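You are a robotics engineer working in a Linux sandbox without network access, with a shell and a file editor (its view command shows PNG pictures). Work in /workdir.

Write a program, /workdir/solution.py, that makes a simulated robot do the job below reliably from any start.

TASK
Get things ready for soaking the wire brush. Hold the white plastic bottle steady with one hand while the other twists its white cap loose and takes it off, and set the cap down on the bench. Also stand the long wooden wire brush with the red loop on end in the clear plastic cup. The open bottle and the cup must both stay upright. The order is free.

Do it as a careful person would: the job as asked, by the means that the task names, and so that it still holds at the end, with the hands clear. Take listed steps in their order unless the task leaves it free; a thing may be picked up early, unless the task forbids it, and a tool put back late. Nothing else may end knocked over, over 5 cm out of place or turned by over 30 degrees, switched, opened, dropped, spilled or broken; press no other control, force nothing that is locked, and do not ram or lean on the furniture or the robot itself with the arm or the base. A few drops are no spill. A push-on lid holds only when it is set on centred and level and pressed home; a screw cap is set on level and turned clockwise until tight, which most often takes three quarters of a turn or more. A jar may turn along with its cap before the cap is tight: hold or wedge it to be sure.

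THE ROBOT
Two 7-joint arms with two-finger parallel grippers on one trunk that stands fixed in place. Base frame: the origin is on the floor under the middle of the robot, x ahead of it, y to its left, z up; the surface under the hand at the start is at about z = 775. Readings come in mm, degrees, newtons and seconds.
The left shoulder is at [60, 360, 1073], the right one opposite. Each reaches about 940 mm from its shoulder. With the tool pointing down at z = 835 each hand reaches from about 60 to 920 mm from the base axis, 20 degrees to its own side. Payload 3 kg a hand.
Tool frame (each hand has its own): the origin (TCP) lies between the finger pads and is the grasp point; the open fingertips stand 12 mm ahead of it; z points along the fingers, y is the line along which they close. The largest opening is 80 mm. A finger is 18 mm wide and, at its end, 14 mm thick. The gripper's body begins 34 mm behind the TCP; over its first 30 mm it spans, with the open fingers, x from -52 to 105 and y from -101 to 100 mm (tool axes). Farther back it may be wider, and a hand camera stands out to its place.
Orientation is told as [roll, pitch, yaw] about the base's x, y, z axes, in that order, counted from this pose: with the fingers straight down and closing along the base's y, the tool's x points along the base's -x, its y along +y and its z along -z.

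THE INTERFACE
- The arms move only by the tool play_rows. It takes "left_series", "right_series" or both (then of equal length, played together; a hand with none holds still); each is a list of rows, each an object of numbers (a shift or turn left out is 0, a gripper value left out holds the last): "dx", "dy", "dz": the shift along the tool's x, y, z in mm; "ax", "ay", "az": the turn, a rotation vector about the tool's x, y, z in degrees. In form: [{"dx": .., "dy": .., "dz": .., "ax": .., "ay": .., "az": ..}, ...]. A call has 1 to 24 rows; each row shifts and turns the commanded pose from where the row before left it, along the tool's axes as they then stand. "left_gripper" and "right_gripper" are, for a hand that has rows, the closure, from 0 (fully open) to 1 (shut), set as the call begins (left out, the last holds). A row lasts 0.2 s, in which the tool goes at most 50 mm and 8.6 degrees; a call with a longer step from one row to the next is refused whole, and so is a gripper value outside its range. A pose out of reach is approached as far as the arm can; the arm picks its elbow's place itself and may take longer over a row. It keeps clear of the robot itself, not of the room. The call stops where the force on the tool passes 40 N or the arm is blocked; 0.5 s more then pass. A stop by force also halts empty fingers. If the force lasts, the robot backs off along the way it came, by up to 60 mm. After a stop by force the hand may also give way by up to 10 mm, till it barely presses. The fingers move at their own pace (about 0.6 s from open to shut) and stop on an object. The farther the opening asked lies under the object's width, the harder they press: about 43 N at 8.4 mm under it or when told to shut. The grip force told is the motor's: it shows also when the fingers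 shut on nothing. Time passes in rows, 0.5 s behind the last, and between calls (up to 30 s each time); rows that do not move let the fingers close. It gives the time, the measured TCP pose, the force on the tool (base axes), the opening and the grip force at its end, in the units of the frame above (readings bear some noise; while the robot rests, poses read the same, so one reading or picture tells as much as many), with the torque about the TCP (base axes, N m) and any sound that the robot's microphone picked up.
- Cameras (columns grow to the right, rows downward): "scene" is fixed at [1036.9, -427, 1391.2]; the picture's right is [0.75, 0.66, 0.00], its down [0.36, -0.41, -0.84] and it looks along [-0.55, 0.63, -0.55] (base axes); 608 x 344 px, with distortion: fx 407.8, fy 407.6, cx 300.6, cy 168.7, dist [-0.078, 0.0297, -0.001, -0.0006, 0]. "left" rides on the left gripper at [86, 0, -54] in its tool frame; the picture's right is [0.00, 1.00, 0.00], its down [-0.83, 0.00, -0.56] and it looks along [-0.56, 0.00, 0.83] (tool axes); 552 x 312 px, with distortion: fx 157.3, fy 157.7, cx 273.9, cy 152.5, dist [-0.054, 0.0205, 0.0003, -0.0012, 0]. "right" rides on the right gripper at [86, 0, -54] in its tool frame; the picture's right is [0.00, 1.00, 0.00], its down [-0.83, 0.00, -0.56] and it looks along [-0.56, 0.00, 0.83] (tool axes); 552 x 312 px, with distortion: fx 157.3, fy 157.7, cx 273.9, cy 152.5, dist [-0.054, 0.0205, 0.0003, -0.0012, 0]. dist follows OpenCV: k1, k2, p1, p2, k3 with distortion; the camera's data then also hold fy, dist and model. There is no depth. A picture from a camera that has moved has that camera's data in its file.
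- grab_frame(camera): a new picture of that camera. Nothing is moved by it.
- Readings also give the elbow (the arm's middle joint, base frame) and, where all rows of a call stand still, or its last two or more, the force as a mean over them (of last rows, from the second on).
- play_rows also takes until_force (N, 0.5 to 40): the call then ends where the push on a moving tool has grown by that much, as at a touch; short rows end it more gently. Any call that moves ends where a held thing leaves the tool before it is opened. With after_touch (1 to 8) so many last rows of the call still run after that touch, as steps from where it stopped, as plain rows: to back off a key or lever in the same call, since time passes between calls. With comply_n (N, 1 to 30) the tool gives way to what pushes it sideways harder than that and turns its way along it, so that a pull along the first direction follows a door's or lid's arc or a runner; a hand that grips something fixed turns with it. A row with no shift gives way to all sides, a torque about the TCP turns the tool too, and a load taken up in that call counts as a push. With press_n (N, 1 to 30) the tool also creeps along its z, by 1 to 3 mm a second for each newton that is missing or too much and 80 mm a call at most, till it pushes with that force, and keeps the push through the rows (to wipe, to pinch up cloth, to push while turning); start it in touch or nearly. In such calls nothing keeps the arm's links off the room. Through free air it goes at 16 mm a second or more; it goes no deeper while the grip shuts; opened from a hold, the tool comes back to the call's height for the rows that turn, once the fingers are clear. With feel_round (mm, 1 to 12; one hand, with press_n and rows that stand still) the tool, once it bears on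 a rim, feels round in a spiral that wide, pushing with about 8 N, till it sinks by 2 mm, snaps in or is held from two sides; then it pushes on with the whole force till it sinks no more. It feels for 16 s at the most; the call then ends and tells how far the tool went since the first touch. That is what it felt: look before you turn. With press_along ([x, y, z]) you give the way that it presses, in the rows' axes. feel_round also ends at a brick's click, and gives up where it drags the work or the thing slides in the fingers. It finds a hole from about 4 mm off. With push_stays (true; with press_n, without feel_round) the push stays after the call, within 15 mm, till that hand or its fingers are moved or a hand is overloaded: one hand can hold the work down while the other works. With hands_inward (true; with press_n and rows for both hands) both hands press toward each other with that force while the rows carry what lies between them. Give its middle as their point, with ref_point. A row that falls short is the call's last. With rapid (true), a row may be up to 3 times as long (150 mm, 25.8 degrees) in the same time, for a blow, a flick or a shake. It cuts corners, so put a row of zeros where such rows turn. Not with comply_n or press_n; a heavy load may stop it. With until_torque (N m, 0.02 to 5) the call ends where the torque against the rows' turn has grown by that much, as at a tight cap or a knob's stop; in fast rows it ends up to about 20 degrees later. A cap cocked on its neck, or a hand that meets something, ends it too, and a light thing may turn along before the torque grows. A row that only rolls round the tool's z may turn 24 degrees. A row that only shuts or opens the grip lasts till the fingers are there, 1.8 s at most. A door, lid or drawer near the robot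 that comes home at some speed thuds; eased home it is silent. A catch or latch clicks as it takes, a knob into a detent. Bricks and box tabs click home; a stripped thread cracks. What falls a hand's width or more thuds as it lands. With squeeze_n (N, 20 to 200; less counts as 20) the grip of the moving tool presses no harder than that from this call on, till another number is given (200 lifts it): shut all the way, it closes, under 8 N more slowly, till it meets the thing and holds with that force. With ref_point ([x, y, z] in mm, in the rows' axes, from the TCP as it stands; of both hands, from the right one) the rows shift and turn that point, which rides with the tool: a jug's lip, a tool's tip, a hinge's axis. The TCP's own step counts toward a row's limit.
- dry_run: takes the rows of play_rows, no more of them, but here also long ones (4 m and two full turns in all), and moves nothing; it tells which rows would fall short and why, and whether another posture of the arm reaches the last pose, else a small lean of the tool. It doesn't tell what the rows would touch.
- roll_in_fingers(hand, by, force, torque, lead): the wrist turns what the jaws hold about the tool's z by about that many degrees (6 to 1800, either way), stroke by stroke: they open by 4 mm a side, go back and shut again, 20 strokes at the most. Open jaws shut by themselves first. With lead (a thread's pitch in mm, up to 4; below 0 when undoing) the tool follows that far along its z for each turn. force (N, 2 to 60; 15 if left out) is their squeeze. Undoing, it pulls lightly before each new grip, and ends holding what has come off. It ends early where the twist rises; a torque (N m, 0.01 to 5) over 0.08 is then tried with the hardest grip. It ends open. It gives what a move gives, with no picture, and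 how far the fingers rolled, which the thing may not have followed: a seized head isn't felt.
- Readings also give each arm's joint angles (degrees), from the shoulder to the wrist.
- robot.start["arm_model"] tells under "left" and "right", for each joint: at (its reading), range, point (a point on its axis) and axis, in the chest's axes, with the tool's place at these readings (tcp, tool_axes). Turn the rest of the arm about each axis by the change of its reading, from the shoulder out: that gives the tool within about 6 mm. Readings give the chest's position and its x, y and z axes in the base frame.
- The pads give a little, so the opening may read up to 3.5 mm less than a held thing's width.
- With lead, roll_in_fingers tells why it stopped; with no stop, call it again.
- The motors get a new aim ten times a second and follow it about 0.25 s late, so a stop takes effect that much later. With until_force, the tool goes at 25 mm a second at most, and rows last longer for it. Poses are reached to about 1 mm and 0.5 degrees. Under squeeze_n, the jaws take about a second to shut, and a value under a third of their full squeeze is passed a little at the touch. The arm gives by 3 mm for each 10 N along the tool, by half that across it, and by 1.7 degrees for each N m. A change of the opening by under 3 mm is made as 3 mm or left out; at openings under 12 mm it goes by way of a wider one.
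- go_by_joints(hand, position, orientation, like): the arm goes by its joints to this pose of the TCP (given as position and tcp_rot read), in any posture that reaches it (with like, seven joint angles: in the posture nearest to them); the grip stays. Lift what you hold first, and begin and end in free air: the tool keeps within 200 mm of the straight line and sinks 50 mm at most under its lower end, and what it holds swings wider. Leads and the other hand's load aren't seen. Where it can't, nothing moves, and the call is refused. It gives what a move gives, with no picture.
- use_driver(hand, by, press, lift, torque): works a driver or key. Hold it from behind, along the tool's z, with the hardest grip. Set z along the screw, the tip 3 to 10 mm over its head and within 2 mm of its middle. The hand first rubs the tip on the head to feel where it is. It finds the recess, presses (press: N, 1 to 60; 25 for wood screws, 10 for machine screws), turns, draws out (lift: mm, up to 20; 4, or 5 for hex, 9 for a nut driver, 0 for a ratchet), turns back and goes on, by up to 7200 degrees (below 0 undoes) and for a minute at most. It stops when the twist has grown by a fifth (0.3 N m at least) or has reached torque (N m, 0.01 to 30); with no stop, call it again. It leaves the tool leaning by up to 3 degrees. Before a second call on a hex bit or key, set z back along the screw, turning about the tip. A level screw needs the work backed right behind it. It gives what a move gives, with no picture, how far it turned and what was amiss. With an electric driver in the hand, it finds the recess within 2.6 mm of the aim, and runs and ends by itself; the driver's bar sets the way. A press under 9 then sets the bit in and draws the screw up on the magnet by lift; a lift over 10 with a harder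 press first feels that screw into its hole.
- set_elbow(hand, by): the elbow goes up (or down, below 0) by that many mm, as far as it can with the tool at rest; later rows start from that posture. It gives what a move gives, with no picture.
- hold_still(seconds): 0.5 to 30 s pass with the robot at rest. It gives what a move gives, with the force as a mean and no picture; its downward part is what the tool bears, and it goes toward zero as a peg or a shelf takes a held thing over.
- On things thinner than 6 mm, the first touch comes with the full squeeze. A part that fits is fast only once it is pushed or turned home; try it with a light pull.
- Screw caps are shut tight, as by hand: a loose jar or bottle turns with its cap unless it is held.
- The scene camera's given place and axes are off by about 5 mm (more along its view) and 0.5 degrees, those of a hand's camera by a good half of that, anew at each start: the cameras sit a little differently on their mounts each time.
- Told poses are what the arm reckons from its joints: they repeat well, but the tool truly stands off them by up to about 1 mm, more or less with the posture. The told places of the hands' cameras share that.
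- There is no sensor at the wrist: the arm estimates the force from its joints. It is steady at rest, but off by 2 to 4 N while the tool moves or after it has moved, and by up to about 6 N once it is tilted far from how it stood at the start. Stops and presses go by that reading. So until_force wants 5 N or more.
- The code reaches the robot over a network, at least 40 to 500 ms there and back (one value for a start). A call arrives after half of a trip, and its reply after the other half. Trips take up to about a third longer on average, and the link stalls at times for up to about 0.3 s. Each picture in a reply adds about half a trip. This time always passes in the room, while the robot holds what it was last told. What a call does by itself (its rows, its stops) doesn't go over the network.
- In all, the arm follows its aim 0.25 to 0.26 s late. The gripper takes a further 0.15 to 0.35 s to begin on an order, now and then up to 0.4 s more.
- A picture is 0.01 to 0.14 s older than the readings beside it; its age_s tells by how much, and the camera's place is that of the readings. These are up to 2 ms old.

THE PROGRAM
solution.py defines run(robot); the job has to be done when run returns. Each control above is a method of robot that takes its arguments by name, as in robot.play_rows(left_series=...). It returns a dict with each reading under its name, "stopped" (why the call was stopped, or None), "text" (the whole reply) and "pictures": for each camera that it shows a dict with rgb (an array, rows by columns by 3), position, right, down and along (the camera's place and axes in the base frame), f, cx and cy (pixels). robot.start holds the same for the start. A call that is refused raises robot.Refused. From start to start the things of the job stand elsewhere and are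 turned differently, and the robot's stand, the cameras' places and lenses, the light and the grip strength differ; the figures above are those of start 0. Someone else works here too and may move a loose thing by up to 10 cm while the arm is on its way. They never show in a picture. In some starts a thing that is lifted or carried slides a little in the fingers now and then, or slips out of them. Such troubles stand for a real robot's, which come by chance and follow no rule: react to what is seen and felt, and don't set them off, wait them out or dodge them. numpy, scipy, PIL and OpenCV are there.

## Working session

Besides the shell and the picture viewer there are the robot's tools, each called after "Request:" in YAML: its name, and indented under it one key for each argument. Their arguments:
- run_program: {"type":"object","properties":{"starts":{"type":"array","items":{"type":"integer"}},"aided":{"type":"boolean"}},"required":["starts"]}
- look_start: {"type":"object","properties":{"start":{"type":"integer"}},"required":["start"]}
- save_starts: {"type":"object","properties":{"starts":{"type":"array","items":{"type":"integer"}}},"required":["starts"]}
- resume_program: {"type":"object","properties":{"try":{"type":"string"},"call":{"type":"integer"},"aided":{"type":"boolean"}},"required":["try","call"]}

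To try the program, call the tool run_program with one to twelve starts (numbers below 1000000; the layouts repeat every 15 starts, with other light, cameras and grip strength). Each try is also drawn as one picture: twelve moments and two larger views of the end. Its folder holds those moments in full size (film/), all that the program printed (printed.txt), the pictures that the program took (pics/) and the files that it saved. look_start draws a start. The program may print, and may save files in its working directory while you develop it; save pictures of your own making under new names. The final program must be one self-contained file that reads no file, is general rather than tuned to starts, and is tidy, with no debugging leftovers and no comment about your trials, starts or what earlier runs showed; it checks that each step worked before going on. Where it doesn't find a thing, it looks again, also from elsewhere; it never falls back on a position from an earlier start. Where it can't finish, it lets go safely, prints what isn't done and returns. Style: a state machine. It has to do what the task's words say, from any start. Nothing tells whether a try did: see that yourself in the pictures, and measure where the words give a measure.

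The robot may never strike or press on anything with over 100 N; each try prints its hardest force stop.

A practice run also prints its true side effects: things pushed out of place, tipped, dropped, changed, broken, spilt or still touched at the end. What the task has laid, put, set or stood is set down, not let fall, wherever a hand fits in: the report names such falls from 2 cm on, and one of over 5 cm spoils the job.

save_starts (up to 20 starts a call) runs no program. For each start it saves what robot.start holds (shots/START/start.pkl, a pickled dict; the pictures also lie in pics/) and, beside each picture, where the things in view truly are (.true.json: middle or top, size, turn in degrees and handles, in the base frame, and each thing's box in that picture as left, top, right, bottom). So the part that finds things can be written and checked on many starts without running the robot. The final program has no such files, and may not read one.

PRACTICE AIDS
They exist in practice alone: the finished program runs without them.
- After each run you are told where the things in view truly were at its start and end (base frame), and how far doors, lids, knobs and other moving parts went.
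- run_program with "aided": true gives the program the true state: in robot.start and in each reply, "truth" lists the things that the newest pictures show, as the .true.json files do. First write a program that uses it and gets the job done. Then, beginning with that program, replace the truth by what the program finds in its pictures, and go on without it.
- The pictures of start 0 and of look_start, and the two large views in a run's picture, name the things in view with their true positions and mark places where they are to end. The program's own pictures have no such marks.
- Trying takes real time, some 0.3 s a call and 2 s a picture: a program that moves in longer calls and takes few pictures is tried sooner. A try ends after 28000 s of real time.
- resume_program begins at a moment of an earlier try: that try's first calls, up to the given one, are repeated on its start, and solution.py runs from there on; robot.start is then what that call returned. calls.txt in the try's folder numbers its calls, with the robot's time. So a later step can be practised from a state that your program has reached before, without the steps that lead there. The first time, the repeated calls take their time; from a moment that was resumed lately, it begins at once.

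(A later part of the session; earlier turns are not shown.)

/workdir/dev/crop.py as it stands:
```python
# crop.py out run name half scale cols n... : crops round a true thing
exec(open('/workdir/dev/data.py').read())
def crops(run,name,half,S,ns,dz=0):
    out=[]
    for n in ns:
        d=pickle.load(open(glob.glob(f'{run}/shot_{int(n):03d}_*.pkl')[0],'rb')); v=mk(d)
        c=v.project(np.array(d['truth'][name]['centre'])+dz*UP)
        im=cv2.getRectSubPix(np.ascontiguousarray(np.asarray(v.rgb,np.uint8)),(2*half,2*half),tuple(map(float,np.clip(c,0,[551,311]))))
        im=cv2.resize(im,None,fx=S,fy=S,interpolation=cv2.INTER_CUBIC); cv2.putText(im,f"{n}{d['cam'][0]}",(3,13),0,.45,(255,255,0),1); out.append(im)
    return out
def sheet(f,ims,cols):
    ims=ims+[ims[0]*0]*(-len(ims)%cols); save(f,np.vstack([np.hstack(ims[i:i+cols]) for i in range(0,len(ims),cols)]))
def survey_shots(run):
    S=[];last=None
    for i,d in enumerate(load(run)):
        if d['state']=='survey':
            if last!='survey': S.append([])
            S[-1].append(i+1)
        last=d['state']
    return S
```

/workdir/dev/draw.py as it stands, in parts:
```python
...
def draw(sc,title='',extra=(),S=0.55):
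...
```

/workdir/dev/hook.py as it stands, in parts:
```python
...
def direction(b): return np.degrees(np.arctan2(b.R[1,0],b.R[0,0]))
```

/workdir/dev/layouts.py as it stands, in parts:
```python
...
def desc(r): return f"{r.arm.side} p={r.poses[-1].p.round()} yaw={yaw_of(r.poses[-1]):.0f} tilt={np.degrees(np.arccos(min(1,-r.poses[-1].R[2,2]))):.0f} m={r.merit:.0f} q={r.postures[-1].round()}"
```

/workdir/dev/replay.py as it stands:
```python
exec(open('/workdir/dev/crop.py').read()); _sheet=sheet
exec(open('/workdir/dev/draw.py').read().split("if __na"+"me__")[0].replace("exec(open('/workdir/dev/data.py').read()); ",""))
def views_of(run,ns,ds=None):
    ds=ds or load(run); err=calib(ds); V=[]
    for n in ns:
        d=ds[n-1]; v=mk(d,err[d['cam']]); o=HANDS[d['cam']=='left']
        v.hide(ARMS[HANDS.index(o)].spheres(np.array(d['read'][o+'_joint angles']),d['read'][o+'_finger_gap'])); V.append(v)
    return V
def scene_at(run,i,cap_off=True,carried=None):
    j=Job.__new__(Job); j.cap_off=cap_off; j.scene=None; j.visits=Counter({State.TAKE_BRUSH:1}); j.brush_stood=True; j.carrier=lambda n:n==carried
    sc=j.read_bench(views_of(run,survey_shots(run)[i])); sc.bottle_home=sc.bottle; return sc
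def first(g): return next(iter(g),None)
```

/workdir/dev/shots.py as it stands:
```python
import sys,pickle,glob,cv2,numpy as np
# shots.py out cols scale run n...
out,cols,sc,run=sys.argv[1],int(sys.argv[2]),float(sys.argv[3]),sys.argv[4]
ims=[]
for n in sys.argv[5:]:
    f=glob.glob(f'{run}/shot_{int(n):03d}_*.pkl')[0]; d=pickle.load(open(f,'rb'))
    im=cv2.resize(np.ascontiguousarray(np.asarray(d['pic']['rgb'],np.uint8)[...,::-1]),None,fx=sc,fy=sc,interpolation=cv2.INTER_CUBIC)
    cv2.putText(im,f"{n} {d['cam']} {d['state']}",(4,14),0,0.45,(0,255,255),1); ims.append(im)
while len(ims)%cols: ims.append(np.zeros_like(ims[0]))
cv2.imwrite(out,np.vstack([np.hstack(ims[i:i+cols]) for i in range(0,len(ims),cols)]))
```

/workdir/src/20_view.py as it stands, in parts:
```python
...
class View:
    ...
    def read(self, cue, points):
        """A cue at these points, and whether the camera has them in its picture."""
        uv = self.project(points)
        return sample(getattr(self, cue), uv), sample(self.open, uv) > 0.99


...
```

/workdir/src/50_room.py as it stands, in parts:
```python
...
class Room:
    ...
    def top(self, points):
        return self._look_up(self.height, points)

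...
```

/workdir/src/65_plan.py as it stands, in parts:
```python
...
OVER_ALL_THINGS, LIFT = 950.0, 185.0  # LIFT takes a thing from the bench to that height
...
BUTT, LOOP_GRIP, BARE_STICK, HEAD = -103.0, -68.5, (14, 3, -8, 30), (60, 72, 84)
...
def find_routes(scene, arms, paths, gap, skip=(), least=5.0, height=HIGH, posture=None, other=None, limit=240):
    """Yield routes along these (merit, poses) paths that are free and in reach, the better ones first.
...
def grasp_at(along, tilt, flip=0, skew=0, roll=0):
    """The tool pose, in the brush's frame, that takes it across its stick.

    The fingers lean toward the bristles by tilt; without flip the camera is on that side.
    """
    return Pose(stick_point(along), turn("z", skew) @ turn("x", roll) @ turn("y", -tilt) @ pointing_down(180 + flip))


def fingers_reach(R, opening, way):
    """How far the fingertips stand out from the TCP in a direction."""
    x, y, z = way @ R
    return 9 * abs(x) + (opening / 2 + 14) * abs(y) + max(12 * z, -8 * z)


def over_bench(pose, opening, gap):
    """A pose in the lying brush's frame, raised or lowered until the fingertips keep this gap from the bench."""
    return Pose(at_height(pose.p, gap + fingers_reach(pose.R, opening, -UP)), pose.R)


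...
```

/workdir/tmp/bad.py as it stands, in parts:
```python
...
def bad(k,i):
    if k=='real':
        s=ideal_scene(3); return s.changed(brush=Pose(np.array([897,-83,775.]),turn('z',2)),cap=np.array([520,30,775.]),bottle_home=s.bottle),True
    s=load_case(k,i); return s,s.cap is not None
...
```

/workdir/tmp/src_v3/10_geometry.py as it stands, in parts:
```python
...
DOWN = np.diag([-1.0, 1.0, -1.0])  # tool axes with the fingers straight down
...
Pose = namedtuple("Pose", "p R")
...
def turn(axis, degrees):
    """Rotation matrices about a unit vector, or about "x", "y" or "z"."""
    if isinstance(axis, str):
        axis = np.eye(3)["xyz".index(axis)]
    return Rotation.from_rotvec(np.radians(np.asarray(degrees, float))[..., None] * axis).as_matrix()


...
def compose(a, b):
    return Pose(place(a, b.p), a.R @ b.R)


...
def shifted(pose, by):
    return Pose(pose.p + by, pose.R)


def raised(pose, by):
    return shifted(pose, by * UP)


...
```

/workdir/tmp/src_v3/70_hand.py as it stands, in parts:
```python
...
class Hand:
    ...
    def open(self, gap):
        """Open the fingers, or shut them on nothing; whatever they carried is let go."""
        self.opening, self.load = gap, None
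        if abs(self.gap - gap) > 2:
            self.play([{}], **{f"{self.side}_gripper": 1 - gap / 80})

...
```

View /workdir/tmp/o.png

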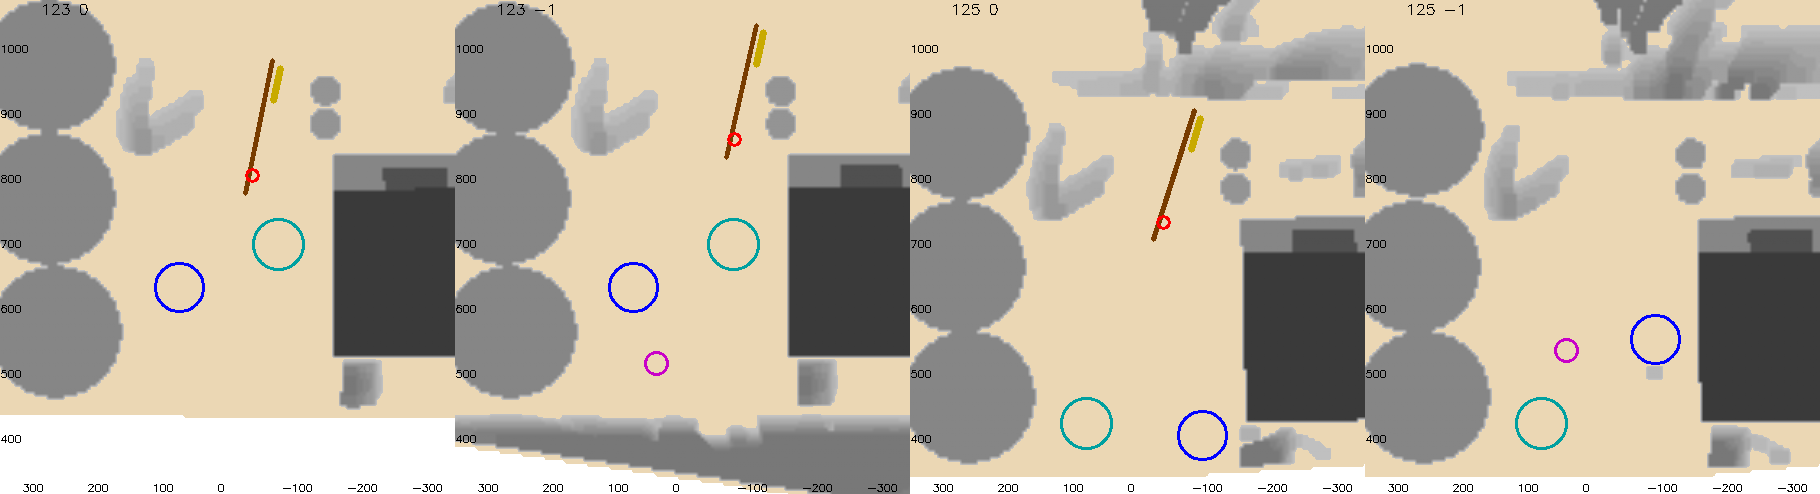

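```bash
cd /workdir && python dev/shots.py tmp/o.png 3 1.1 runs/038_start125 144 145 146 147 148 149 35 36 41 42 65 66
```

```text
(no output)
```

View /workdir/tmp/o.png

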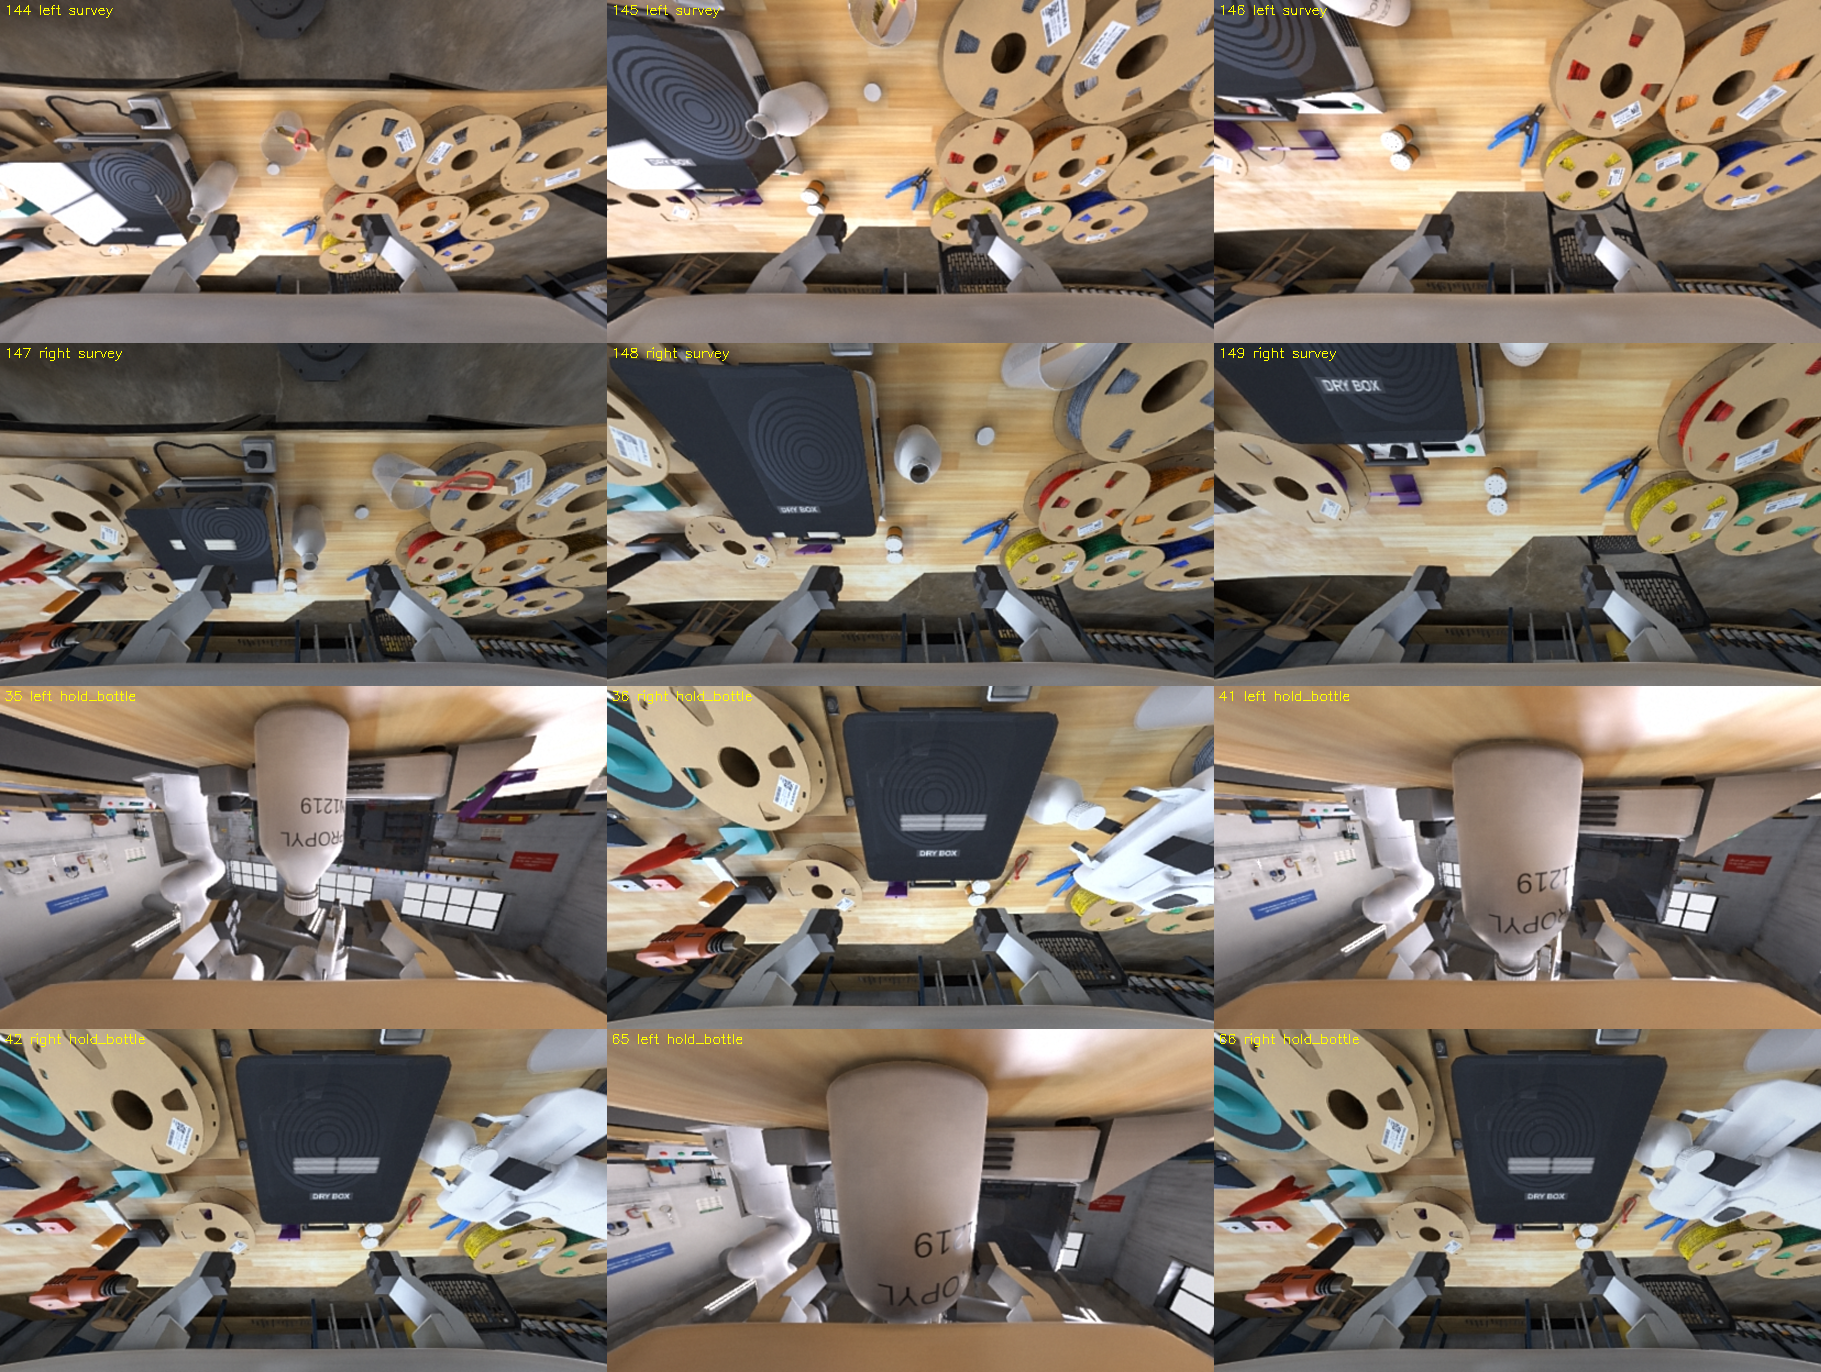

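```bash
cd /workdir && cat tmp/bad.py; cat dev/sim.py; cat dev/layouts.py | cut -c1-220; cat > tmp/c4.py <<'E'
exec(open('/workdir/dev/replay.py').read())
run='runs/038_start125'
V=views_of(run,survey_shots(run)[-1])
for p in ([505,-95,779],[512,-95,779],[490,-95,779]):
  print([(round(float(v.read('warmth',np.array([p],float))[0][0]),2),round(float(v.read('shade',np.array([p],float))[0][0]),2),round(float(v.read('wood',np.array([p],float))[0][0]),2),bool(v.read('wood',np.array([p],float))[1][0])) for v in V])
sc=scene_at(run,-1); print(sc.room.top(np.array([[505,-95,779.],[512,-95,779]])))
E
OMP_NUM_THREADS=1 python tmp/c4.py
```

```text
exec(open('/workdir/dev/sim.py').read().split("\nif __name__=='__ma"+"in__':")[0])
C=[('brush',i) for i in (51,89,18,39,48,58,61,63,69,78)]+[('drop',11),('drop',19),('drop',31),('cup',0),('cup',3),('real',108)]
def bad(k,i):
    if k=='real':
        s=ideal_scene(3); return s.changed(brush=Pose(np.array([897,-83,775.]),turn('z',2)),cap=np.array([520,30,775.]),bottle_home=s.bottle),True
    s=load_case(k,i); return s,s.cap is not None
if __name__=='__main__':
  for k,i in C[int(sys.argv[1])::2]:
    t=time.time(); ok,out,_=simulate(*bad(k,i)); print(k,i,i%15,'OK ' if ok else 'BAD',f'{time.time()-t:.0f}s',*out,flush=True)
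# sim.py part parts kind n [cases] : the whole job on ideal scenes, plans only
exec(open('/workdir/dev/mc.py').read().split("if __name__=='__ma"+"in__':\n    part")[0])
class FakeHand:
    def __init__(s,arm): s.arm=arm; s.side=arm.side; s.load=None; s.parked=False
    def at(s,pose,q): s.pose=pose; s.posture=s.arm.solve(stacked([pose]),q[None],10)[0][0]
def simulate(sc,cap_off=False,verbose=False,hook=None):
    j=Job.__new__(Job); j.hands={a.side:FakeHand(a) for a in ARMS}; j.arms=ARMS; j.scene=sc.changed(bottle_home=sc.bottle if sc.bottle_home is None else sc.bottle_home)
    j.cap_off=j.cap_set_down=cap_off; j.visits=Counter(); j.failures=Counter(); j.holder=None; out=[]
    for _ in range(20):
        t=time.time(); st=j.choose(); sc=j.scene; p=getattr(j,'plan',None); T=f'[{time.time()-t:.0f}]' if time.time()-t>10 else ''
        if st in (State.FINISH,State.CLEAR_HANDS):
            hs=[h for h in j.hands.values() if h.load and not h.parked]
            if not hs: break
            h=hs[0]; h.parked=True; h.at(Pose(np.array([400.,SIDE[h.side]*480,1180]),DOWN),np.array(Hand.REST_POSTURE,float)); out.append('park'); continue
        j.visits[st]+=1; n=st.name.lower(); r=p[1] if n=='pass_brush' else p; h=j.hands[r.arm.side]
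        if verbose: print(n,desc(r))
        if n in('move_bottle','return_bottle'): sc=sc.changed(bottle=at_height(r.poses[-1].p,BENCH)); n+=f'{distance(sc.bottle,sc.bottle_home):.0f}'
        elif n=='hold_bottle':
            tw=first(twist_routes(sc,ARMS,r)); h=j.hands[tw.arm.side]; h.load='cap'; h.at(raised(tw.poses[-1],CAP_LIFT),tw.postures[-1]); j.cap_off=True
            if not first(exit_routes(sc,r.arm,r.poses[1],r.postures[1],tw.arm.spheres(h.posture,33))): n+='(noexit)'
        elif n=='set_cap_down': sc=sc.changed(cap=at_height(r.poses[-1].p,BENCH)); h.load=None; j.cap_set_down=True
        elif n=='take_cap': sc=sc.changed(cap=None); h.load='cap'; h.at(r.poses[1],r.postures[1])
        elif n in('push_brush','drag_brush'): sc=sc.changed(brush=DBG[id(r.poses)])
        elif n=='take_brush': h.grip=compose(inverse(r.poses[-1]),sc.brush); h.load='brush'; h.at(r.poses[1],r.postures[1]); sc=sc.changed(brush=None); n+=f'@{held_at(h.grip):.0f}'
        elif n=='pass_brush':
            g=j.other(h); h.grip=compose(inverse(r.poses[-1]),compose(p[0].poses[-3],g.grip)); h.load='brush'; g.load=None; h.at(r.poses[-1],r.postures[-1]); h.parked=False
        elif n=='stand_brush':
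            b=compose(r.poses[-2],h.grip); h.load=None; lean=-b.R[:,0]*[1,1,0]; lean/=np.linalg.norm(lean); R=turn(np.cross(UP,lean),5)@b.R; tip=place(b,BRUSH_TIP)
            sc=sc.changed(brush_in_cup=Pose(tip-R@BRUSH_TIP,R))
        elif n=='lay_brush_down': b=compose(r.poses[-1],h.grip); h.load=None; sc=sc.changed(brush=Pose(at_height(b.p,BENCH),turn('z',direction(b))))
        if not h.load: h.parked=False
        j.scene=sc; out.append(n.replace('_brush','').replace('_bottle','').replace('set_cap_down','cap')+T)
    sc=j.scene
    return bool(sc.brush_in_cup and sc.cap is not None and not sc.bottle_astray()),out,sc
def case(kind,i,base={}):
    k=i%15; rnd=np.random.default_rng(i)
    if kind in('drop','brush'):
        if k not in base: base[k]=bottle_plan(ideal_scene(k),[])
        return moved(base[k],'brush',rnd,kind),True
    if kind=='plain': return ideal_scene(k),False
    if kind=='latecup':
        if k not in base: base[k]=bottle_plan(ideal_scene(k),[])
        return moved(base[k],'cup',rnd,kind),True
    return moved(ideal_scene(k),kind,rnd,kind),False
if __name__=='__main__':
    part,parts,kind,n=int(sys.argv[1]),int(sys.argv[2]),sys.argv[3],int(sys.argv[4])
    for i in map(int,sys.argv[5:]) if sys.argv[5:] else range(n):
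        if i%15%parts!=part: continue
        sc,off=case(kind,i)
        if sc is None: continue
        t=time.time(); ok,out,_=simulate(sc,off); print(i,i%15,'OK ' if ok else 'BAD',f'{time.time()-t:.0f}s',*out,flush=True)
LAY={0:((530,115),(698,-48),(803,104,0),(0,0)),1:((376,-45),(538,32),(845,7,-79),(-150,0)),2:((557,-117),(618,29),(847,-133,-88),(-50,-100)),
3:((638,74),(705,-78),(883,-49,-102),(0,-50)),4:((652,-35),(635,102),(896,56,-86),(-50,0)),5:((410,-97),(427,80),(808,-57,-107),(-100,-50)),
6:((541,-86),(713,69),(531,91,79),(0,-50)),7:((525,48),(606,-88),(779,-55,-107),(-100,-50)),8:((520,-97),(652,-16),(823,-90,76),(0,-100)),
9:((409,81),(536,73),(819,-82,-87),(-100,-50)),10:((603,-7),(837,-40),(753,4,0),(-50,-100)),11:((581,-125),(715,-54),(595,54,92),(0,-100)),
12:((523,19),(642,40),(846,-54,80),(-50,-50)),13:((595,76),(707,-27),(803,54,0),(0,-50)),14:((411,81),(470,-91),(845,-1,-71),(-100,-50))}
def ideal_scene(k,grow=5):
    b,c,br,off=LAY[k]; o=np.array([*off,0.])
    r=Room.__new__(Room)
    index = np.stack(np.meshgrid(*map(np.arange, r.SHAPE[:2]), [0], indexing="ij"), -1)[:, :, 0]
    r.cells=r.CORNER+r.CELL*index; x,y,_=np.moveaxis(r.cells-o,-1,0)
    r.bench=(x>450)&(x<1080); r.views=[]
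    r.blocks=r._blocks_at(r.DRYER_BULK,3,660+o[0],-240+o[1],0)
    r.blocks+=[cylinder(np.array([x,y,0])+o,101,841) for x,y in((572,314),(773,326),(975,320),(580,516),(780,525))]
    r.blocks+=[cylinder(np.array([x,y,0])+o,23,827) for x,y in((890,-100),(940,-100))]
    r.blocks+=[Block(Pose(o+[490,-140,0],np.eye(3)),np.array([35,35]),3,855),Block(Pose(o+[920,165,0],np.eye(3)),np.array([60,50]),3,800)]
    r._canisters=lambda t:[]; r._carve=lambda s:r._heights([])+np.pad([[5]],((0,199),(0,259))); g=globals(); mc=g['mean_cue']; g['mean_cue']=lambda *a:np.ones(r.SHAPE[:2]); r.finish([]); g['mean_cue']=mc
    return Scene(r,at_height(b,775),at_height(c,775),Pose(at_height(br,775),turn('z',br[2]+90)))
START=pickle.load(open('/workdir/shots/0/start.pkl','rb'))
ARMS=[Arm(START,s) for s in HANDS]
def desc(r): return f"{r.arm.side} p={r.poses[-1].p.round()} yaw={yaw_of(r.poses[-1]):.0f} tilt={np.degrees(np.arccos(min(1,-r.poses[-1].R[2,2]))):.0f} m={r.merit:.0f} q={r.postures[-1].round()}"
[(1.63, -0.77, 0.17, True), (1.66, -0.77, 0.17, True), (0.0, 0.0, 0.0, False), (1.72, -0.83, 0.01, True), (1.61, -0.86, 0.0, True), (0.0, 0.0, 0.0, False)]
[(1.65, -0.86, 0.0, True), (1.63, -0.88, 0.0, True), (0.0, 0.0, 0.0, False), (1.68, -0.89, 0.0, True), (1.59, -0.95, 0.0, True), (0.0, 0.0, 0.0, False)]
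[(1.29, -0.46, 1.0, True), (1.27, -0.5, 1.0, True), (0.0, 0.0, 0.0, False), (1.16, -0.46, 1.0, True), (1.09, -0.52, 1.0, True), (0.0, 0.0, 0.0, False)]
[791. 791.]
```

```bash
cd /workdir && cat > tmp/c5.py <<'E'
exec(open('/workdir/tmp/bad.py').read().split("\nif __name__=='__ma"+"in__':")[0])
exec(open('/workdir/dev/replay.py').read())
def scenes():
    yield '123',scene_at('runs/038_start123',-1)
    for k,i in [('real',108),('brush',18),('brush',48),('brush',58),('brush',63),('brush',78),('cup',3)]: yield f'{k}{i}',bad(k,i)[0]
ims=[]
for name,sc in scenes():
    ims.append(draw(sc,name)); pickle.dump((sc.bottle,sc.cup,tuple(sc.brush),sc.cap),open(f'tmp/hard_{name}.pkl','wb'))
    print('==',name,sc.cup,sc.brush.p,direction(sc.brush))
    b=sc.brush
    for along,edge in ((-98,7),(-98,-7),(-84,-19),(-84,7)):
        spot=np.array([along,edge,0.]); push=np.array([0,-np.sign(edge),0.]); paths=[]
        for az,tilt,spin in itertools.product(range(0,360,15),range(0,71,10),range(0,360,30)):
            R=turn('z',az)@turn('y',-tilt)@turn('z',spin)@DOWN
            t=over_bench(Pose(spot-fingers_reach(R,0,push)*push,R),0,3.0); t=compose(b,shifted(t,-7*push))
            paths.append((0,[raised(t,LIFT),t]))
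        rs=list(itertools.islice(find_routes(sc,ARMS,paths,0,(),5,limit=480),3))
        print(along,edge,[desc(r).split(' q=')[0] for r in rs])
    for along in (BUTT,-98,LOOP_GRIP):
        paths=[]
        for tilt,flip,skew,roll in itertools.product(range(-72,73,6),(0,180),(0,-8,8,-16,16),(0,-7,7,-14,14)):
            t=compose(b,over_bench(grasp_at(along,tilt,flip,skew,roll),32,1.2)); paths.append((-abs(skew)-abs(roll),[raised(t,LIFT),t]))
        rs=list(itertools.islice(find_routes(sc,ARMS,paths,32,(),4,limit=480),3))
        print('pinch',along,[desc(r).split(' q=')[0] for r in rs])
sheet(ims,'tmp/o.png')
E
OMP_NUM_THREADS=1 timeout 550 python tmp/c5.py
```

```text
== 123 [704.2 -78.8 775. ] [939.7 -90.6 775. ] -12.544748114710314
-98 7 []
-98 -7 ['right p=[837. -99. 795.] yaw=-149 tilt=20 m=16']
-84 -19 ['right p=[ 848. -114.  795.] yaw=-149 tilt=20 m=14']
-84 7 []
pinch -103.0 ['right p=[839. -68. 798.] yaw=167 tilt=33 m=1', 'right p=[839. -68. 798.] yaw=175 tilt=28 m=-9']
pinch -98 ['right p=[844. -69. 798.] yaw=167 tilt=33 m=-3']
pinch -68.5 []
== real108 [705. -78. 775.] [897. -83. 775.] 2.0
-98 7 []
-98 -7 []
-84 -19 []
-84 7 ['right p=[812. -56. 792.] yaw=-163 tilt=10 m=14', 'right p=[812. -55. 793.] yaw=-133 tilt=10 m=7']
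pinch -103.0 []
pinch -98 []
pinch -68.5 []
== brush18 [705. -78. 775.] [938.6 -17.2 775. ] -12.0
-98 7 ['left p=[849.  33. 796.] yaw=-84 tilt=30 m=14', 'left p=[849.  33. 796.] yaw=96 tilt=30 m=14']
-98 -7 ['right p=[836. -27. 794.] yaw=-149 tilt=20 m=23', 'right p=[836. -28. 794.] yaw=-175 tilt=20 m=23', 'right p=[836. -26. 794.] yaw=170 tilt=20 m=19']
-84 -19 []
-84 7 []
pinch -103.0 []
pinch -98 []
pinch -68.5 []
== brush48 [705. -78. 775.] [ 936.9 -111.6  775. ] -12.0
-98 7 ['right p=[847. -61. 794.] yaw=-149 tilt=20 m=13']
-98 -7 []
-84 -19 []
-84 7 []
pinch -103.0 []
pinch -98 []
pinch -68.5 []
== brush58 [707. -27. 775.] [835.  -12.3 775. ] 89.99999999999999
-98 7 []
-98 -7 []
-84 -19 []
-84 7 ['right p=[803. -96. 793.] yaw=-75 tilt=10 m=21', 'right p=[803. -96. 792.] yaw=-75 tilt=10 m=19', 'right p=[804. -96. 792.] yaw=105 tilt=10 m=17']
pinch -103.0 ['right p=[ 834. -115.  796.] yaw=90 tilt=15 m=2', 'right p=[ 834. -115.  797.] yaw=98 tilt=18 m=-1', 'right p=[ 834. -115.  796.] yaw=98 tilt=15 m=-6']
pinch -98 ['right p=[ 835. -110.  797.] yaw=98 tilt=18 m=-6', 'right p=[ 835. -110.  796.] yaw=98 tilt=15 m=-6', 'right p=[ 835. -110.  797.] yaw=-82 tilt=18 m=-13']
pinch -68.5 ['right p=[839. -81. 795.] yaw=-74 tilt=14 m=-7', 'right p=[839. -81. 796.] yaw=-82 tilt=15 m=-7', 'right p=[839. -81. 797.] yaw=-82 tilt=18 m=-9']
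== brush63 [705. -78. 775.] [960.9 -52.8 775. ] -12.0
-98 7 []
-98 -7 []
-84 -19 []
-84 7 []
pinch -103.0 []
pinch -98 []
pinch -68.5 []
== brush78 [705. -78. 775.] [944.1 -85.1 775. ] -12.0
-98 7 []
-98 -7 ['right p=[842. -95. 795.] yaw=-149 tilt=20 m=20', 'right p=[842. -95. 795.] yaw=31 tilt=20 m=15']
-84 -19 []
-84 7 []
pinch -103.0 ['right p=[843. -63. 794.] yaw=176 tilt=25 m=-3', 'right p=[843. -63. 798.] yaw=-176 tilt=28 m=-16']
pinch -98 ['right p=[848. -65. 798.] yaw=-176 tilt=28 m=-19']
pinch -68.5 []
== cup3 [709.5 -23.9 775. ] [883. -49. 775.] -12.0
-98 7 ['left p=[793.   1. 796.] yaw=-114 tilt=30 m=15']
-98 -7 []
-84 -19 []
-84 7 ['left p=[808.   1. 794.] yaw=-162 tilt=20 m=15']
pinch -103.0 []
pinch -98 []
pinch -68.5 ['right p=[815. -39. 796.] yaw=160 tilt=15 m=-8']
```

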